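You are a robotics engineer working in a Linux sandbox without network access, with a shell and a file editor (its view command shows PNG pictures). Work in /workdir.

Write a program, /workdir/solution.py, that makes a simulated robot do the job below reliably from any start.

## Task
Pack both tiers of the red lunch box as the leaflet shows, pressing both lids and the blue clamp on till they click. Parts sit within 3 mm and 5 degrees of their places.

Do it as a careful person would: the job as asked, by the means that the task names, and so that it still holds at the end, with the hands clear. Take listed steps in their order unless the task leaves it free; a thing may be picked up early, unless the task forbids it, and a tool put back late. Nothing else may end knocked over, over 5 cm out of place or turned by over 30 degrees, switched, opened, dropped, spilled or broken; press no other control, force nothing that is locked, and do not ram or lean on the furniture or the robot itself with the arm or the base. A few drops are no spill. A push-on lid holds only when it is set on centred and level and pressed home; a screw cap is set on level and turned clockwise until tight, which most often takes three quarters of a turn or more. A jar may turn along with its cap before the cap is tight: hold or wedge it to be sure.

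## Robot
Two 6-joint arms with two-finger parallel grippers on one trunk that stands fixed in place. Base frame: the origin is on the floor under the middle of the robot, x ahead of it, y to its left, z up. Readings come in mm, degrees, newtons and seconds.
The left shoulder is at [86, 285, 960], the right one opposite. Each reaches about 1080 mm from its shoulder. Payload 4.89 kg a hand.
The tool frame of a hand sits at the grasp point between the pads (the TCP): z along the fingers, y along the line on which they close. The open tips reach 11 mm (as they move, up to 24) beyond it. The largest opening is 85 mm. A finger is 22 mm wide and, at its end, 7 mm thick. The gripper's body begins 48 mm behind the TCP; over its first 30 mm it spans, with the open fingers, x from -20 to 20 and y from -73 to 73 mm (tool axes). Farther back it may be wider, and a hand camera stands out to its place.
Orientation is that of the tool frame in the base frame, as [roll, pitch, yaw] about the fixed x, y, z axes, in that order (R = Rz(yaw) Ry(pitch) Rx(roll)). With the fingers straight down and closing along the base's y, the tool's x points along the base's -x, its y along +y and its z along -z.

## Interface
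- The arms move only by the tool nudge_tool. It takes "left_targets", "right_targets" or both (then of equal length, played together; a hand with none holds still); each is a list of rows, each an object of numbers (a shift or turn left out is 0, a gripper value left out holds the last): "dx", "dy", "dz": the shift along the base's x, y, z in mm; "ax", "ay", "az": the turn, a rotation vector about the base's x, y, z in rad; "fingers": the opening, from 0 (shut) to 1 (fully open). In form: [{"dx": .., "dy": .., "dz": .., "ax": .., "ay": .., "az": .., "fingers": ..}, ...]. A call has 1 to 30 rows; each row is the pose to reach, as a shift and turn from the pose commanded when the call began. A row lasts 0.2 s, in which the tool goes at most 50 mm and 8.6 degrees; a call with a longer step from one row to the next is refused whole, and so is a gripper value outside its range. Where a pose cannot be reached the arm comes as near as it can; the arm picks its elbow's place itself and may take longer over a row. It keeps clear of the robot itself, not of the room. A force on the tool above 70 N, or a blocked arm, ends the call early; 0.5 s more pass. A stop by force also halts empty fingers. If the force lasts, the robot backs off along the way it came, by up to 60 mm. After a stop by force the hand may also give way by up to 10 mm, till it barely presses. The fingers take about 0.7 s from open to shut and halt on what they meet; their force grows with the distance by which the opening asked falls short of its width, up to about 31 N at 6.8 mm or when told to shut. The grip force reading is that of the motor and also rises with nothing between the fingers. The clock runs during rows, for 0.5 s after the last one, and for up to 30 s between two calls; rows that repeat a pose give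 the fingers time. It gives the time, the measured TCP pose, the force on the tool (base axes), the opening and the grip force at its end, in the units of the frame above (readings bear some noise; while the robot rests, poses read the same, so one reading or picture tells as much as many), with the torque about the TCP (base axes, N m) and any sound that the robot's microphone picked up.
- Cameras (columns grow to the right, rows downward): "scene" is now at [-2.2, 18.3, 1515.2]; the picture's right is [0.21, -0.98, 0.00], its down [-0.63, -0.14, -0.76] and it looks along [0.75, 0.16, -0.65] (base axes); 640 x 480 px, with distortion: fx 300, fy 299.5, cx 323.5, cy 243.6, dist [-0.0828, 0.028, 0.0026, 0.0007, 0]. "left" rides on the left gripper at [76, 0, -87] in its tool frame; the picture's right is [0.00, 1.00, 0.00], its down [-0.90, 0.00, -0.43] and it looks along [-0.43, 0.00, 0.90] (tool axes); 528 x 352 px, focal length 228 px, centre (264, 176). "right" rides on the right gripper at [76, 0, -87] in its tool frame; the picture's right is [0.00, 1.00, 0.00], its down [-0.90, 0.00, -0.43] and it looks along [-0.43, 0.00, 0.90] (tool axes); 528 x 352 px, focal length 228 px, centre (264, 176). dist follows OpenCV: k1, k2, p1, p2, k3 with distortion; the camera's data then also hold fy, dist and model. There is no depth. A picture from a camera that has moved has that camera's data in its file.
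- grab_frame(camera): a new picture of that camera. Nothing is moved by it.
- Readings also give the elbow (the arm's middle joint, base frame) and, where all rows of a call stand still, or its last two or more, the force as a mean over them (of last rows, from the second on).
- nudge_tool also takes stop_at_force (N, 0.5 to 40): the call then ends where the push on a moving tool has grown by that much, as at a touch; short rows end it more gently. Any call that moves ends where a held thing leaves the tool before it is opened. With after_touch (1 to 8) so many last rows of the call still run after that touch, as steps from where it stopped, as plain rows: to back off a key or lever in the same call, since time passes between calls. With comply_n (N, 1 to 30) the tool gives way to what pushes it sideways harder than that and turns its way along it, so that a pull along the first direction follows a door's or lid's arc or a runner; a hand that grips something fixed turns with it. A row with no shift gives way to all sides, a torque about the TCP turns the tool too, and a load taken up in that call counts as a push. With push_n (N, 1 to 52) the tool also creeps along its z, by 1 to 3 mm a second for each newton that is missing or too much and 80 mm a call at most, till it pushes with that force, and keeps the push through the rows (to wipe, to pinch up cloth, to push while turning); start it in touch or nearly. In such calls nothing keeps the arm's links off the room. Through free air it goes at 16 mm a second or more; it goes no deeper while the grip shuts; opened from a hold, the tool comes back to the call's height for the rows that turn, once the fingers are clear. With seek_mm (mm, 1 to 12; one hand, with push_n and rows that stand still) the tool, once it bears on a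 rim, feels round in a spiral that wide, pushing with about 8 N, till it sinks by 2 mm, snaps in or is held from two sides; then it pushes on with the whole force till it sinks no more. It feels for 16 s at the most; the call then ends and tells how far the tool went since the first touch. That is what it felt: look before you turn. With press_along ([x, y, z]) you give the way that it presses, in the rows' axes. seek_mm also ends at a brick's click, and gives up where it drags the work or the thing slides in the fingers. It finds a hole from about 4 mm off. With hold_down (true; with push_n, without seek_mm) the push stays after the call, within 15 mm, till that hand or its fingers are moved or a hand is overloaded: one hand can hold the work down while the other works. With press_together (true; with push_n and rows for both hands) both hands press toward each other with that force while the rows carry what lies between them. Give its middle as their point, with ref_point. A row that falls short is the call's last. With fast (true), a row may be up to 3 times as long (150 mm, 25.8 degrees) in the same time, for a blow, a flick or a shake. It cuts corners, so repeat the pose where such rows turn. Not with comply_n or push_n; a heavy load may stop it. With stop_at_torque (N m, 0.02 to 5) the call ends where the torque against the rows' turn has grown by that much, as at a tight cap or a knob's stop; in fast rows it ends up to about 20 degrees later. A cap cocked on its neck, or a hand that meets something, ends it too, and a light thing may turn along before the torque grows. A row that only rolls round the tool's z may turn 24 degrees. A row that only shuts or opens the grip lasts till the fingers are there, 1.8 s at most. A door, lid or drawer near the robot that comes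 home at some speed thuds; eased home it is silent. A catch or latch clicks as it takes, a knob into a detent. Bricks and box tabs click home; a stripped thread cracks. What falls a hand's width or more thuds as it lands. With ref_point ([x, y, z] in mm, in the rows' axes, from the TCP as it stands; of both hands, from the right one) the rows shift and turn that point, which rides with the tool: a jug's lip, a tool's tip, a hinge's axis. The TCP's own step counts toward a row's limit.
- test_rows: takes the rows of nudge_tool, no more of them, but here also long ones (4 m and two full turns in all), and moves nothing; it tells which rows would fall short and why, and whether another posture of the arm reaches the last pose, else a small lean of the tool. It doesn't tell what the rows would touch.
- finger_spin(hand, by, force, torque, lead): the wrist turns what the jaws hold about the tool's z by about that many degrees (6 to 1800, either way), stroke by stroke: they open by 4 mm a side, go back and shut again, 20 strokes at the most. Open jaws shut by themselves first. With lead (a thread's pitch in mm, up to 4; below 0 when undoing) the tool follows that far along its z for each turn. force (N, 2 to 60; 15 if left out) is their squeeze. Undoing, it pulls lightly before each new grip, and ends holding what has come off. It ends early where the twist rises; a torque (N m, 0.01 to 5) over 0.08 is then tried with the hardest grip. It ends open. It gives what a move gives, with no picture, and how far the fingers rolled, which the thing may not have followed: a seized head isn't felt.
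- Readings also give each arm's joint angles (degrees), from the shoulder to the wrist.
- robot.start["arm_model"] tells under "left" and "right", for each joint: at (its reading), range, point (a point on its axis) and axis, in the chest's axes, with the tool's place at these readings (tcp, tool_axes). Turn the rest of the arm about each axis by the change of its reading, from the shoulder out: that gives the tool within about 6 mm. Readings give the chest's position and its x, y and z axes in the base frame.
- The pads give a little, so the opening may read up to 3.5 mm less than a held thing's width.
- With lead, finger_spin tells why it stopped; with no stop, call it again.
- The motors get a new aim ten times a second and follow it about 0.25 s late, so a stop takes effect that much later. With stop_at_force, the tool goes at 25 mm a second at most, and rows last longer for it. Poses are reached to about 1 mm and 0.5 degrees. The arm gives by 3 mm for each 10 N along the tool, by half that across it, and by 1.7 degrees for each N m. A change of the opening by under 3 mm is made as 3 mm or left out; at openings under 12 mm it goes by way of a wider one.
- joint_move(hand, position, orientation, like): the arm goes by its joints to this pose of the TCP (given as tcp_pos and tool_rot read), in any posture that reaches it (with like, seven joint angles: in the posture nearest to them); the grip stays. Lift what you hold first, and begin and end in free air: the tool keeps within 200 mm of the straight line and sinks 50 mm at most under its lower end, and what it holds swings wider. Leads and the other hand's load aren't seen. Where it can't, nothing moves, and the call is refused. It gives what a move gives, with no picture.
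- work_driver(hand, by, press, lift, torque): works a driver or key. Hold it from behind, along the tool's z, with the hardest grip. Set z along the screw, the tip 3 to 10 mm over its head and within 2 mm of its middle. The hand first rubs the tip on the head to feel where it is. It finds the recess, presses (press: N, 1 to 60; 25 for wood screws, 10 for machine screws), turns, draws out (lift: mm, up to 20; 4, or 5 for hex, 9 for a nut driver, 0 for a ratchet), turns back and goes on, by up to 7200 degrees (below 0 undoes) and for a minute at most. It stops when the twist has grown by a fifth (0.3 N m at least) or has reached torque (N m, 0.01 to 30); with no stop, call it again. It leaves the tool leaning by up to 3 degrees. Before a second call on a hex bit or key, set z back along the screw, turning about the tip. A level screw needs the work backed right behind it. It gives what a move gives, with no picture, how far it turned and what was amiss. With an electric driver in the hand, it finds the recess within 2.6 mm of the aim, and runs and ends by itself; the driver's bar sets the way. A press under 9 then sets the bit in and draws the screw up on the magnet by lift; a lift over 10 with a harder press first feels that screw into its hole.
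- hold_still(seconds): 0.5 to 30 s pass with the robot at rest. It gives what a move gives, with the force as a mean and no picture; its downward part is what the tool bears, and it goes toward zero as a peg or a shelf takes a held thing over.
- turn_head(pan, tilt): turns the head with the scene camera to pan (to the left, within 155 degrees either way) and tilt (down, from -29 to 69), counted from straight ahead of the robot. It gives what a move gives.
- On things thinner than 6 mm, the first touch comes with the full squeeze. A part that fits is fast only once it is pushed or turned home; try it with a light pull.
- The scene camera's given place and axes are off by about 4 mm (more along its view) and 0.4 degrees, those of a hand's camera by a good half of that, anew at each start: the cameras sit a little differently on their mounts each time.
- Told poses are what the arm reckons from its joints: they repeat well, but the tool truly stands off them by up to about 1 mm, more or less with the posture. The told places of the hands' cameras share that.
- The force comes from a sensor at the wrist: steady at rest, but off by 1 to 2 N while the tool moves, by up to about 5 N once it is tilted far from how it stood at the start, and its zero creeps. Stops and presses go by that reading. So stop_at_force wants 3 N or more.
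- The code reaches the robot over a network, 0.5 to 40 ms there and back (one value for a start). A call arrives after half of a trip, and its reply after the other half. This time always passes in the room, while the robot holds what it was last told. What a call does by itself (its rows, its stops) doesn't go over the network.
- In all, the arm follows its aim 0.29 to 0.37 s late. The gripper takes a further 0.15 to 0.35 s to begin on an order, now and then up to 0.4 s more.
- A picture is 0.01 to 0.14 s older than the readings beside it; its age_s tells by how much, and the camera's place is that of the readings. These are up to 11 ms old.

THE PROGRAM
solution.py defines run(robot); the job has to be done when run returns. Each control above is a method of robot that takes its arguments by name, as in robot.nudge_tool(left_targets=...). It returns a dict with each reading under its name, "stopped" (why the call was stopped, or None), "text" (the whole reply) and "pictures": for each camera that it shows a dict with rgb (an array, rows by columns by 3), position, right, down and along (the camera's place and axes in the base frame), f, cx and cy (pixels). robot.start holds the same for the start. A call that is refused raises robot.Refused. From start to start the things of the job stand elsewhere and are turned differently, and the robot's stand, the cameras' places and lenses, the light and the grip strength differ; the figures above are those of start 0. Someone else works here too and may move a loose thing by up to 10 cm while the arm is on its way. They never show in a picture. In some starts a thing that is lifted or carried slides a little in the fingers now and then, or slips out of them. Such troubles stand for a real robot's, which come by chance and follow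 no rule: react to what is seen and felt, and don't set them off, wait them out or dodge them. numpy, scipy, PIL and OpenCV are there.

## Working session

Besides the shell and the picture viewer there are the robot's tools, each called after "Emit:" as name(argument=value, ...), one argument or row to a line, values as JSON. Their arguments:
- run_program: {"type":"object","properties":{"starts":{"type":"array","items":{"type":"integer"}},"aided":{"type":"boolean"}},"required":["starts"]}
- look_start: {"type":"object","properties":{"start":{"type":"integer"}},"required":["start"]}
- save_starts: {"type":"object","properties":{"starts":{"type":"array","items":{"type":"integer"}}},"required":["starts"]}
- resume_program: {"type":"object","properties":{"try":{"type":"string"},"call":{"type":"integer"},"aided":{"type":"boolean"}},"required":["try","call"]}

Start 0 reads:
time_s: 0.0
left_tcp_pos: [582.8, 384.9, 1040.9]
left_tool_rot: [180.0, 0.0, -180.0]
left_contact_force: [0.0, 0.0, 0.0]
left_ft_torque: [0.0, 0.0, 0.0]
left_width: 85.3
left_grasp_force: 0.0
left_joint angles: [-11.0, 3.7, 0.0, 101.2, 104.9, 90.0, -11.0]
left_elbow: [89.1, 418.0, 1384.1]
right_tcp_pos: [549.1, -113.1, 1059.2]
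right_tool_rot: [179.9, 0.0, 179.9]
right_contact_force: [0.0, 0.0, 0.0]
right_ft_torque: [0.0, 0.0, 0.0]
right_width: 85.3
right_grasp_force: 0.0
right_joint angles: [18.7, 10.5, 0.0, 90.8, 101.3, 90.0, 18.8]
right_elbow: [131.1, -388.9, 1377.9]
chest position: [-0.0, -0.0, 960.1]
chest axes: [[1.0, -0.0004, 0.0], [0.0004, 1.0, 0.0], [0.0, 0.0, 1.0]]
head pan, tilt: [12.3, 40.2]
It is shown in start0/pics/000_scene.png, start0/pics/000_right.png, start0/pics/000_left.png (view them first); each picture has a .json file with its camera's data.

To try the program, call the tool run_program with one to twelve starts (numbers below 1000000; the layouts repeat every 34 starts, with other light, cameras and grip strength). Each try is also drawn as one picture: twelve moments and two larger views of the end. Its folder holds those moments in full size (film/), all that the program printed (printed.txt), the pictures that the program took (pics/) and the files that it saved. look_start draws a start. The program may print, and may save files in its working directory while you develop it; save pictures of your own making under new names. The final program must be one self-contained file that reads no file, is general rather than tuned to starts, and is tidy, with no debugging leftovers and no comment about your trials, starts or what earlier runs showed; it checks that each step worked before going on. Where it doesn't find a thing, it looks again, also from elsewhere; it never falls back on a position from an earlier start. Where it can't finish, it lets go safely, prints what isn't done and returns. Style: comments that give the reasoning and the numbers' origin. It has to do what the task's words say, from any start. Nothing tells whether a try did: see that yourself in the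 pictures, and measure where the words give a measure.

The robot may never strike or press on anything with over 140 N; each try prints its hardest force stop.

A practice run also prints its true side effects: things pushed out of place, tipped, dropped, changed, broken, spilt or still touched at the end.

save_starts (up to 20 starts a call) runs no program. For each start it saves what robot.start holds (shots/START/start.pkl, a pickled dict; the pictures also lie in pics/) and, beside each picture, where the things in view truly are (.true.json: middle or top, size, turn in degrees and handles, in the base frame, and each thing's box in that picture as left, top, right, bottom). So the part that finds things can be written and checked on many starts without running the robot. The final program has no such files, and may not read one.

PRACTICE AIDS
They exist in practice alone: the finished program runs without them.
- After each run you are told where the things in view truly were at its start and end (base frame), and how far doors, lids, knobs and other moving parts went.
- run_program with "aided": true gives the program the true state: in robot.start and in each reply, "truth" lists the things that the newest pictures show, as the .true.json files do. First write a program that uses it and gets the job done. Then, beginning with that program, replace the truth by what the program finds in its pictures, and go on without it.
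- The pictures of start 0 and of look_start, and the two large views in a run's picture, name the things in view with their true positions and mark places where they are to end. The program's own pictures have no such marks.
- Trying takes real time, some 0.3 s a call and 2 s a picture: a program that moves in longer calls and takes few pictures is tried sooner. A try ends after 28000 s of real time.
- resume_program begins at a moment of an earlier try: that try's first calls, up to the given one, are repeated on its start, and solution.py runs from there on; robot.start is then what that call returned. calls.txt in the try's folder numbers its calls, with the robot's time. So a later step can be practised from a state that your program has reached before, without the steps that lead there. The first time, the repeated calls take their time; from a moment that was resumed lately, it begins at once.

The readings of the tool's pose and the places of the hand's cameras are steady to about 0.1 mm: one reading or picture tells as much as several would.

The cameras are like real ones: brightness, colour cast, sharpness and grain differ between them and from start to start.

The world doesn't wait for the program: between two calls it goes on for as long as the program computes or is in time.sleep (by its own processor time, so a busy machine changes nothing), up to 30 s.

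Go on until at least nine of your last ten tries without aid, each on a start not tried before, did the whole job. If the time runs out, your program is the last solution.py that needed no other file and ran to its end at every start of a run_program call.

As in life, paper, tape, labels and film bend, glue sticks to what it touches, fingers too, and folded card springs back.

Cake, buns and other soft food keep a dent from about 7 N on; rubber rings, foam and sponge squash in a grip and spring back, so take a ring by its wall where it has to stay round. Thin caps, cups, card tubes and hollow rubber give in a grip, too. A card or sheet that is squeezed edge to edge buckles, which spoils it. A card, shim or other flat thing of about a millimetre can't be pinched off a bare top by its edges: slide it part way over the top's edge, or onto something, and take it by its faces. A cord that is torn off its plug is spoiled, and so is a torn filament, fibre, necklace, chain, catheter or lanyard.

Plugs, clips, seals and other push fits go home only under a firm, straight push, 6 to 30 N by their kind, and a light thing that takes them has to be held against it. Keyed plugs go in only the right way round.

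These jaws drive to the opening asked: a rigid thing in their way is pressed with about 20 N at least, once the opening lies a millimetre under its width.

```bash
cd /workdir; ls -laR . | head -50; cat start0/pics/*.json; nproc; free -g; python3 -c "import cv2, numpy, scipy; print(cv2.__version__, numpy.__version__, scipy.__version__)"
```

```text
.:
total 16
drwxr-xr-x  4 agent agent 4096 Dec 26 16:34 .
drwxr-xr-x 22 root  root  4096 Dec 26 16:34 ..
drwxr-xr-x  2 agent agent 4096 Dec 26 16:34 pics
drwxr-xr-x  3 agent agent 4096 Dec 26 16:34 start0

./pics:
total 8
drwxr-xr-x 2 agent agent 4096 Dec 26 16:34 .
drwxr-xr-x 4 agent agent 4096 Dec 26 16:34 ..

./start0:
total 12
drwxr-xr-x 3 agent agent 4096 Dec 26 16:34 .
drwxr-xr-x 4 agent agent 4096 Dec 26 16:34 ..
drwxr-xr-x 2 agent agent 4096 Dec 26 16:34 pics

./start0/pics:
total 1040
drwxr-xr-x 2 agent agent   4096 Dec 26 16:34 .
drwxr-xr-x 3 agent agent   4096 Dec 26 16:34 ..
-rw-r--r-- 1 agent agent    195 Jan  1  1970 000_left.json
-rw-r--r-- 1 agent agent 277942 Jan  1  1970 000_left.png
-rw-r--r-- 1 agent agent    195 Jan  1  1970 000_right.json
-rw-r--r-- 1 agent agent 283276 Jan  1  1970 000_right.png
-rw-r--r-- 1 agent agent    271 Jan  1  1970 000_scene.json
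-rw-r--r-- 1 agent agent 475424 Jan  1  1970 000_scene.png
{"position": [506.8, 384.9, 1127.7], "right": [0.0033, 1.0, -0.0005], "down": [0.9026, -0.0027, 0.4304], "along": [0.4304, -0.0019, -0.9026], "f": 228.0, "cx": 264.0, "cy": 176.0, "age_s": 0.053}{"position": [474.5, -112.3, 1147.6], "right": [0.0037, 1.0, 0.0008], "down": [0.9025, -0.0037, 0.4309], "along": [0.4309, -0.0009, -0.9025], "f": 228.0, "cx": 264.0, "cy": 176.0, "age_s": 0.034}{"position": [-2.2, 18.3, 1515.2], "right": [0.2126, -0.9771, 0.0], "down": [-0.6305, -0.1372, -0.7639], "along": [0.7465, 0.1624, -0.6453], "f": 300.0, "cx": 323.5, "cy": 243.6, "fy": 299.5, "dist": [-0.0828, 0.028, 0.0026, 0.0007, 0], "model": "radial", "age_s": 0.025}2
               total        used        free      shared  buff/cache   available
Mem:               3           0           3           0           0           3
Swap:              0           0           0
4.12.0 2.3.5 1.16.1
```

View /workdir/start0/pics/000_scene.png

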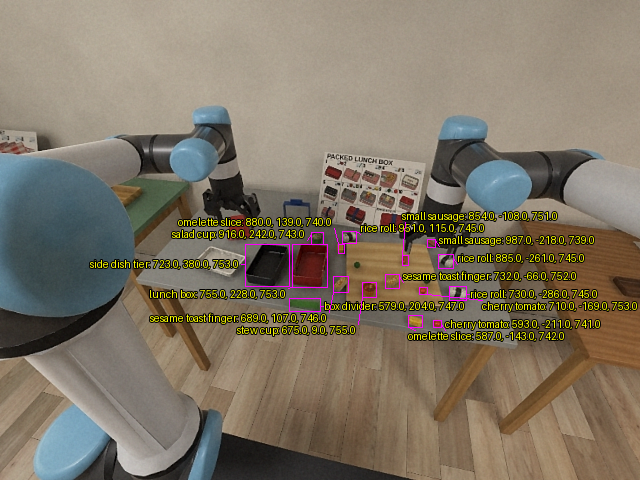

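View /workdir/start0/pics/000_right.png

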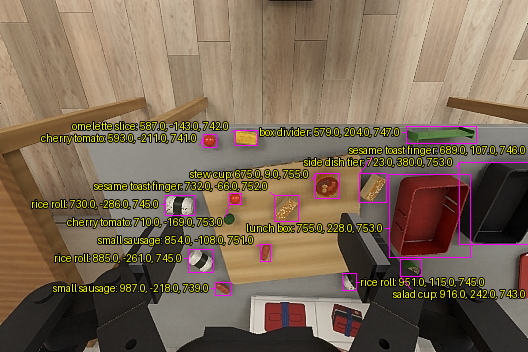

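View /workdir/start0/pics/000_left.png

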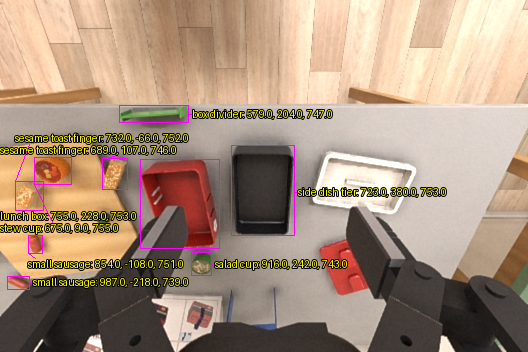

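Emit:
save_starts(
  starts=[0,1,2,3,4,5,6,7,8,9,10,11,12,13,14,15,16,17,18,19],
)

```text
shots/0: start.pkl, pics/000_scene.true.json, pics/000_right.true.json, pics/000_left.true.json
shots/1: start.pkl, pics/000_scene.true.json, pics/000_right.true.json, pics/000_left.true.json
shots/2: start.pkl, pics/000_scene.true.json, pics/000_right.true.json, pics/000_left.true.json
shots/3: start.pkl, pics/000_scene.true.json, pics/000_right.true.json, pics/000_left.true.json
shots/4: start.pkl, pics/000_scene.true.json, pics/000_right.true.json, pics/000_left.true.json
shots/5: start.pkl, pics/000_scene.true.json, pics/000_right.true.json, pics/000_left.true.json
shots/6: start.pkl, pics/000_scene.true.json, pics/000_right.true.json, pics/000_left.true.json
shots/7: start.pkl, pics/000_scene.true.json, pics/000_right.true.json, pics/000_left.true.json
shots/8: start.pkl, pics/000_scene.true.json, pics/000_right.true.json, pics/000_left.true.json
shots/9: start.pkl, pics/000_scene.true.json, pics/000_right.true.json, pics/000_left.true.json
shots/10: start.pkl, pics/000_scene.true.json, pics/000_right.true.json, pics/000_left.true.json
shots/11: start.pkl, pics/000_scene.true.json, pics/000_right.true.json, pics/000_left.true.json
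shots/12: start.pkl, pics/000_scene.true.json, pics/000_right.true.json, pics/000_left.true.json
shots/13: start.pkl, pics/000_scene.true.json, pics/000_right.true.json, pics/000_left.true.json
shots/14: start.pkl, pics/000_scene.true.json, pics/000_right.true.json, pics/000_left.true.json
shots/15: start.pkl, pics/000_scene.true.json, pics/000_right.true.json, pics/000_left.true.json
shots/16: start.pkl, pics/000_scene.true.json, pics/000_right.true.json, pics/000_left.true.json
shots/17: start.pkl, pics/000_scene.true.json, pics/000_right.true.json, pics/000_left.true.json
shots/18: start.pkl, pics/000_scene.true.json, pics/000_right.true.json, pics/000_left.true.json
shots/19: start.pkl, pics/000_scene.true.json, pics/000_right.true.json, pics/000_left.true.json
```

Emit:
look_start(
  start=1,
)

```text
time_s: 0.0
left_tcp_pos: [654.9, 295.0, 1027.7]
left_tool_rot: [180.0, 0.0, -180.0]
left_contact_force: [0.0, 0.0, 0.0]
left_ft_torque: [0.0, 0.0, 0.0]
left_width: 85.2
left_grasp_force: 0.0
left_joint angles: [-0.9, 15.5, 0.0, 89.2, 104.8, 90.0, -0.9]
left_elbow: [174.0, 415.0, 1370.1]
right_tcp_pos: [636.1, -281.6, 1070.6]
right_tool_rot: [-180.0, 0.0, 180.0]
right_contact_force: [0.0, 0.0, 0.0]
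right_ft_torque: [0.0, 0.0, 0.0]
right_width: 85.2
right_grasp_force: 0.0
right_joint angles: [0.5, 12.2, 0.0, 87.0, 99.2, 90.0, 0.5]
right_elbow: [150.1, -412.0, 1375.0]
chest position: [-0.2, -0.1, 960.0]
chest axes: [[1.0, -0.0004, 0.0], [0.0004, 1.0, 0.0], [0.0, 0.0, 1.0]]
head pan, tilt: [9.1, 44.3]
pictures: runs/002_start1/pics/000_scene.png, runs/002_start1/pics/000_right.png, runs/002_start1/pics/000_left.png
```

```bash
cd /workdir; ls -R shots/0 runs; cat shots/0/pics/000_scene.true.json; echo; python3 -c "
import pickle
d=pickle.load(open('shots/0/start.pkl','rb'))
for k,v in d.items():
    if k=='pictures':
        for c,p in v.items(): print(c,{a:(b if a!='rgb' else b.shape) for a,b in p.items()})
    else: print(k,':',v)
"
```

```text
runs:
002_start1

runs/002_start1:
pics

runs/002_start1/pics:
000_left.json
000_left.png
000_right.json
000_right.png
000_scene.json
000_scene.png

shots/0:
pics
start.pkl

shots/0/pics:
000_left.json
000_left.png
000_left.true.json
000_right.json
000_right.png
000_right.true.json
000_scene.json
000_scene.png
000_scene.true.json
{"time_s": 0.0, "things": [{"name": "lunch box", "centre": [755.0, 228.0, 753.0], "size": [172.0, 111.0, 46.0], "yaw": -175.0, "tilt": 0, "foot_top_z": [730.0, 776.0], "box": [292, 244, 327, 287]}, {"name": "box divider", "centre": [579.0, 204.0, 747.0], "size": [14.0, 97.0, 34.0], "yaw": -176.0, "tilt": 0, "foot_top_z": [730.0, 764.0], "box": [289, 298, 320, 311]}, {"name": "side dish tier", "centre": [723.0, 380.0, 753.0], "size": [172.0, 104.0, 46.0], "yaw": -1.0, "tilt": 0, "foot_top_z": [730.0, 776.0], "box": [245, 244, 289, 286]}, {"name": "rice roll", "centre": [730.0, -286.0, 745.0], "size": [32.0, 52.0, 30.0], "yaw": -9.0, "tilt": 0, "foot_top_z": [730.0, 760.0], "box": [449, 286, 466, 300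]}, {"name": "rice roll", "centre": [951.0, 115.0, 745.0], "size": [32.0, 52.0, 30.0], "yaw": 38.0, "tilt": 0, "foot_top_z": [730.0, 760.0], "box": [342, 231, 356, 243]}, {"name": "rice roll", "centre": [885.0, -261.0, 745.0], "size": [32.0, 52.0, 30.0], "yaw": 135.0, "tilt": 180, "foot_top_z": [730.0, 760.0], "box": [438, 254, 453, 268]}, {"name": "sesame toast finger", "centre": [689.0, 107.0, 746.0], "size": [23.0, 52.0, 20.0], "yaw": 60.0, "tilt": 15, "foot_top_z": [730.0, 762.0], "box": [333, 276, 348, 292]}, {"name": "sesame toast finger", "centre": [732.0, -66.0, 752.0], "size": [23.0, 52.0, 20.0], "yaw": -127.0, "tilt": 0, "foot_top_z": [742.0, 762.0], "box": [385, 274, 399, 288]}, {"name": "salad cup", "centre": [916.0, 242.0, 743.0], "size": [46.0, 46.0, 27.0], "yaw": -135.0, "tilt": 0, "foot_top_z": [730.0, 757.0], "box": [311, 232, 323, 244]}, {"name": "stew cup", "centre": [675.0, 9.0, 755.0], "size": [46.0, 46.0, 27.0], "yaw": -78.0, "tilt": 0, "foot_top_z": [742.0, 769.0], "box": [362, 282, 376, 297]}, {"name": "omelette slice", "centre": [880.0, 139.0, 740.0], "size": [40.0, 20.0, 24.0], "yaw": 11.0, "tilt": 90, "foot_top_z": [730.0, 750.0], "box": [338, 244, 344, 253]}, {"name": "omelette slice", "centre": [587.0, -143.0, 742.0], "size": [40.0, 20.0, 24.0], "yaw": 82.0, "tilt": 0, "foot_top_z": [730.0, 754.0], "box": [408, 315, 422, 327]}, {"name": "small sausage", "centre": [854.0, -108.0, 751.0], "size": [44.0, 19.0, 18.0], "yaw": 169.0, "tilt": 0, "foot_top_z": [742.0, 760.0], "box": [402, 255, 408, 265]}, {"name": "small sausage", "centre": [987.0, -218.0, 739.0], "size": [44.0, 19.0, 18.0], "yaw": 43.0, "tilt": 144, "foot_top_z": [726.0, 751.0], "box": [427, 239, 435, 247]}, {"name": "cherry tomato", "centre": [593.0, -211.0, 741.0], "size": [24.0,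 24.0, 22.0], "yaw": -22.0, "tilt": 0, "foot_top_z": [730.0, 752.0], "box": [433, 320, 441, 327]}, {"name": "cherry tomato", "centre": [710.0, -169.0, 753.0], "size": [24.0, 24.0, 22.0], "yaw": -171.0, "tilt": 0, "foot_top_z": [742.0, 764.0], "box": [419, 287, 427, 294]}]}
stopped : None
text : time_s: 0.0
left_tcp_pos: [582.8, 384.9, 1040.9]
left_tool_rot: [180.0, 0.0, -180.0]
left_contact_force: [0.0, 0.0, 0.0]
left_ft_torque: [0.0, 0.0, 0.0]
left_width: 85.3
left_grasp_force: 0.0
left_joint angles: [-11.0, 3.7, 0.0, 101.2, 104.9, 90.0, -11.0]
left_elbow: [89.1, 418.0, 1384.1]
right_tcp_pos: [549.1, -113.1, 1059.2]
right_tool_rot: [179.9, 0.0, 179.9]
right_contact_force: [0.0, 0.0, 0.0]
right_ft_torque: [0.0, 0.0, 0.0]
right_width: 85.3
right_grasp_force: 0.0
right_joint angles: [18.7, 10.5, 0.0, 90.8, 101.3, 90.0, 18.8]
right_elbow: [131.1, -388.9, 1377.9]
chest position: [-0.0, -0.0, 960.1]
chest axes: [[1.0, -0.0004, 0.0], [0.0004, 1.0, 0.0], [0.0, 0.0, 1.0]]
head pan, tilt: [12.3, 40.2]
time_s : 0.0
left_tcp_pos : [582.8, 384.9, 1040.9]
left_tool_rot : [180.0, 0.0, -180.0]
left_contact_force : [0.0, 0.0, 0.0]
left_ft_torque : [0.0, 0.0, 0.0]
left_width : 85.3
left_grasp_force : 0.0
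left_joint angles : [-11.0, 3.7, 0.0, 101.2, 104.9, 90.0, -11.0]
left_elbow : [89.1, 418.0, 1384.1]
right_tcp_pos : [549.1, -113.1, 1059.2]
right_tool_rot : [179.9, 0.0, 179.9]
right_contact_force : [0.0, 0.0, 0.0]
right_ft_torque : [0.0, 0.0, 0.0]
right_width : 85.3
right_grasp_force : 0.0
right_joint angles : [18.7, 10.5, 0.0, 90.8, 101.3, 90.0, 18.8]
right_elbow : [131.1, -388.9, 1377.9]
chest position : [-0.0, -0.0, 960.1]
chest axes : [[1.0, -0.0004, 0.0], [0.0004, 1.0, 0.0], [0.0, 0.0, 1.0]]
head pan, tilt : [12.3, 40.2]
scene {'position': array([  -2.2,   18.3, 1515.2]), 'right': array([ 0.2126, -0.9771,  0.    ]), 'down': array([-0.6305, -0.1372, -0.7639]), 'along': array([ 0.7465,  0.1624, -0.6453]), 'f': 300.0, 'cx': 323.5, 'cy': 243.6, 'fy': 299.5, 'dist': array([-0.0828,  0.028 ,  0.0026,  0.0007,  0.    ]), 'model': 'radial', 'age_s': 0.025, 'rgb': (480, 640, 3)}
right {'position': array([ 474.5, -112.3, 1147.6]), 'right': array([3.7e-03, 1.0e+00, 8.0e-04]), 'down': array([ 0.9025, -0.0037,  0.4309]), 'along': array([ 4.309e-01, -9.000e-04, -9.025e-01]), 'f': 228.0, 'cx': 264.0, 'cy': 176.0, 'age_s': 0.034, 'rgb': (352, 528, 3)}
left {'position': array([ 506.8,  384.9, 1127.7]), 'right': array([ 3.3e-03,  1.0e+00, -5.0e-04]), 'down': array([ 0.9026, -0.0027,  0.4304]), 'along': array([ 0.4304, -0.0019, -0.9026]), 'f': 228.0, 'cx': 264.0, 'cy': 176.0, 'age_s': 0.053, 'rgb': (352, 528, 3)}
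arm_model : {'left': {'at': [-11.01, 3.74, 0.0, 101.21, 104.94, 89.99, -11.03], 'range': [[-170.0, 170.0], [-95.0, 112.0], [0.0, 0.0], [2.0, 164.0], [-66.0, 273.0], [-170.0, 170.0], [-175.0, 175.0]], 'point': [[60.0, 420.0, 0.0], [86.4, 284.5, 0.0], [86.4, 284.5, 0.0], [88.5, 418.4, 424.1], [460.3, 490.8, 323.0], [484.6, 366.1, 323.0], [582.7, 385.2, 223.0]], 'axis': [[0.0, 0.0, -1.0], [-0.191, 0.9816, 0.0], [0.0, 0.0, 0.0], [-0.191, 0.9816, 0.0], [0.191, -0.9816, 0.0], [0.9816, 0.191, -0.0002], [0.0001, 0.0002, 1.0]], 'slides': [False, False, False, False, False, False, False], 'tcp': [582.7, 385.2, 80.9], 'tool_axes': [[-1.0, 0.0003, 0.0001], [0.0003, 1.0, -0.0002], [-0.0001, -0.0002, -1.0]]}, 'right': {'at': [18.7, 10.46, 0.0, 90.81, 101.32, 89.95, 18.77], 'range': [[-170.0, 170.0], [-95.0, 112.0], [0.0, 0.0], [2.0, 164.0], [-66.0, 273.0], [-170.0, 170.0], [-175.0, 175.0]], 'point': [[60.0, -420.0, 0.0], [15.8, -289.3, 0.0], [15.8, -289.3, 0.0], [130.8, -388.6, 417.9], [495.0, -265.4, 341.3], [454.2, -145.1, 341.3], [549.0, -112.9, 241.4]], 'axis': [[0.0, 0.0, 1.0], [-0.3206, 0.9472, 0.0], [0.0, 0.0, 0.0], [-0.3206, 0.9472, 0.0], [0.3206, -0.9472, 0.0], [-0.9472, -0.3206, -0.0008], [0.0005, 0.001, -1.0]], 'slides': [False, False, False, False, False, False, False], 'tcp': [549.1, -112.8, 99.4], 'tool_axes': [[-1.0, 0.0012, -0.0005], [0.0012, 1.0, 0.001], [0.0005, 0.001, -1.0]]}}
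```

View /workdir/runs/002_start1/pics/000_scene.png

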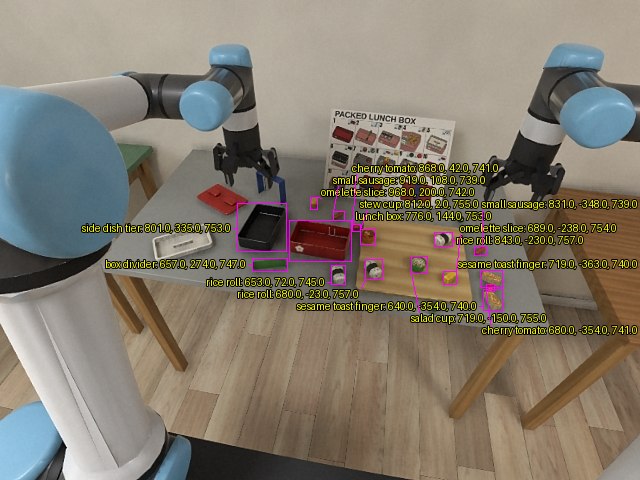

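Emit:
save_starts(
  starts=[20,21,22,23,24,25,26,27,28,29,30,31,32,33],
)

```text
shots/20: start.pkl, pics/000_scene.true.json, pics/000_right.true.json, pics/000_left.true.json
shots/21: start.pkl, pics/000_scene.true.json, pics/000_right.true.json, pics/000_left.true.json
shots/22: start.pkl, pics/000_scene.true.json, pics/000_right.true.json, pics/000_left.true.json
shots/23: start.pkl, pics/000_scene.true.json, pics/000_right.true.json, pics/000_left.true.json
shots/24: start.pkl, pics/000_scene.true.json, pics/000_right.true.json, pics/000_left.true.json
shots/25: start.pkl, pics/000_scene.true.json, pics/000_right.true.json, pics/000_left.true.json
shots/26: start.pkl, pics/000_scene.true.json, pics/000_right.true.json, pics/000_left.true.json
shots/27: start.pkl, pics/000_scene.true.json, pics/000_right.true.json, pics/000_left.true.json
shots/28: start.pkl, pics/000_scene.true.json, pics/000_right.true.json, pics/000_left.true.json
shots/29: start.pkl, pics/000_scene.true.json, pics/000_right.true.json, pics/000_left.true.json
shots/30: start.pkl, pics/000_scene.true.json, pics/000_right.true.json, pics/000_left.true.json
shots/31: start.pkl, pics/000_scene.true.json, pics/000_right.true.json, pics/000_left.true.json
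shots/32: start.pkl, pics/000_scene.true.json, pics/000_right.true.json, pics/000_left.true.json
shots/33: start.pkl, pics/000_scene.true.json, pics/000_right.true.json, pics/000_left.true.json
```

```bash
cd /workdir; mkdir -p tmp; cat > tmp/mont.py <<'E'
import pickle, cv2, numpy as np, sys
for b in range(3):
    ims=[]
    for s in range(b*12,min(34,b*12+12)):
        d=pickle.load(open(f'shots/{s}/start.pkl','rb'))
        im=d['scene']['rgb'][90:370,80:580].copy()
        cv2.putText(im,str(s),(5,20),0,0.7,(255,255,0),2)
        ims.append(im)
    while len(ims)<12: ims.append(ims[0]*0)
    m=np.vstack([np.hstack(ims[i*3:i*3+3]) for i in range(4)])
    cv2.imwrite(f'tmp/mont{b}.png',m[:,:,::-1])
E
python3 tmp/mont.py
```

```text
Traceback (most recent call last):
  File "/workdir/tmp/mont.py", line 6, in <module>
    im=d['scene']['rgb'][90:370,80:580].copy()
       ~^^^^^^^^^
KeyError: 'scene'
```

```bash
cd /workdir; sed -i "s/d\['scene'\]/d['pictures']['scene']/" tmp/mont.py; python3 tmp/mont.py
```

```text
(no output)
```

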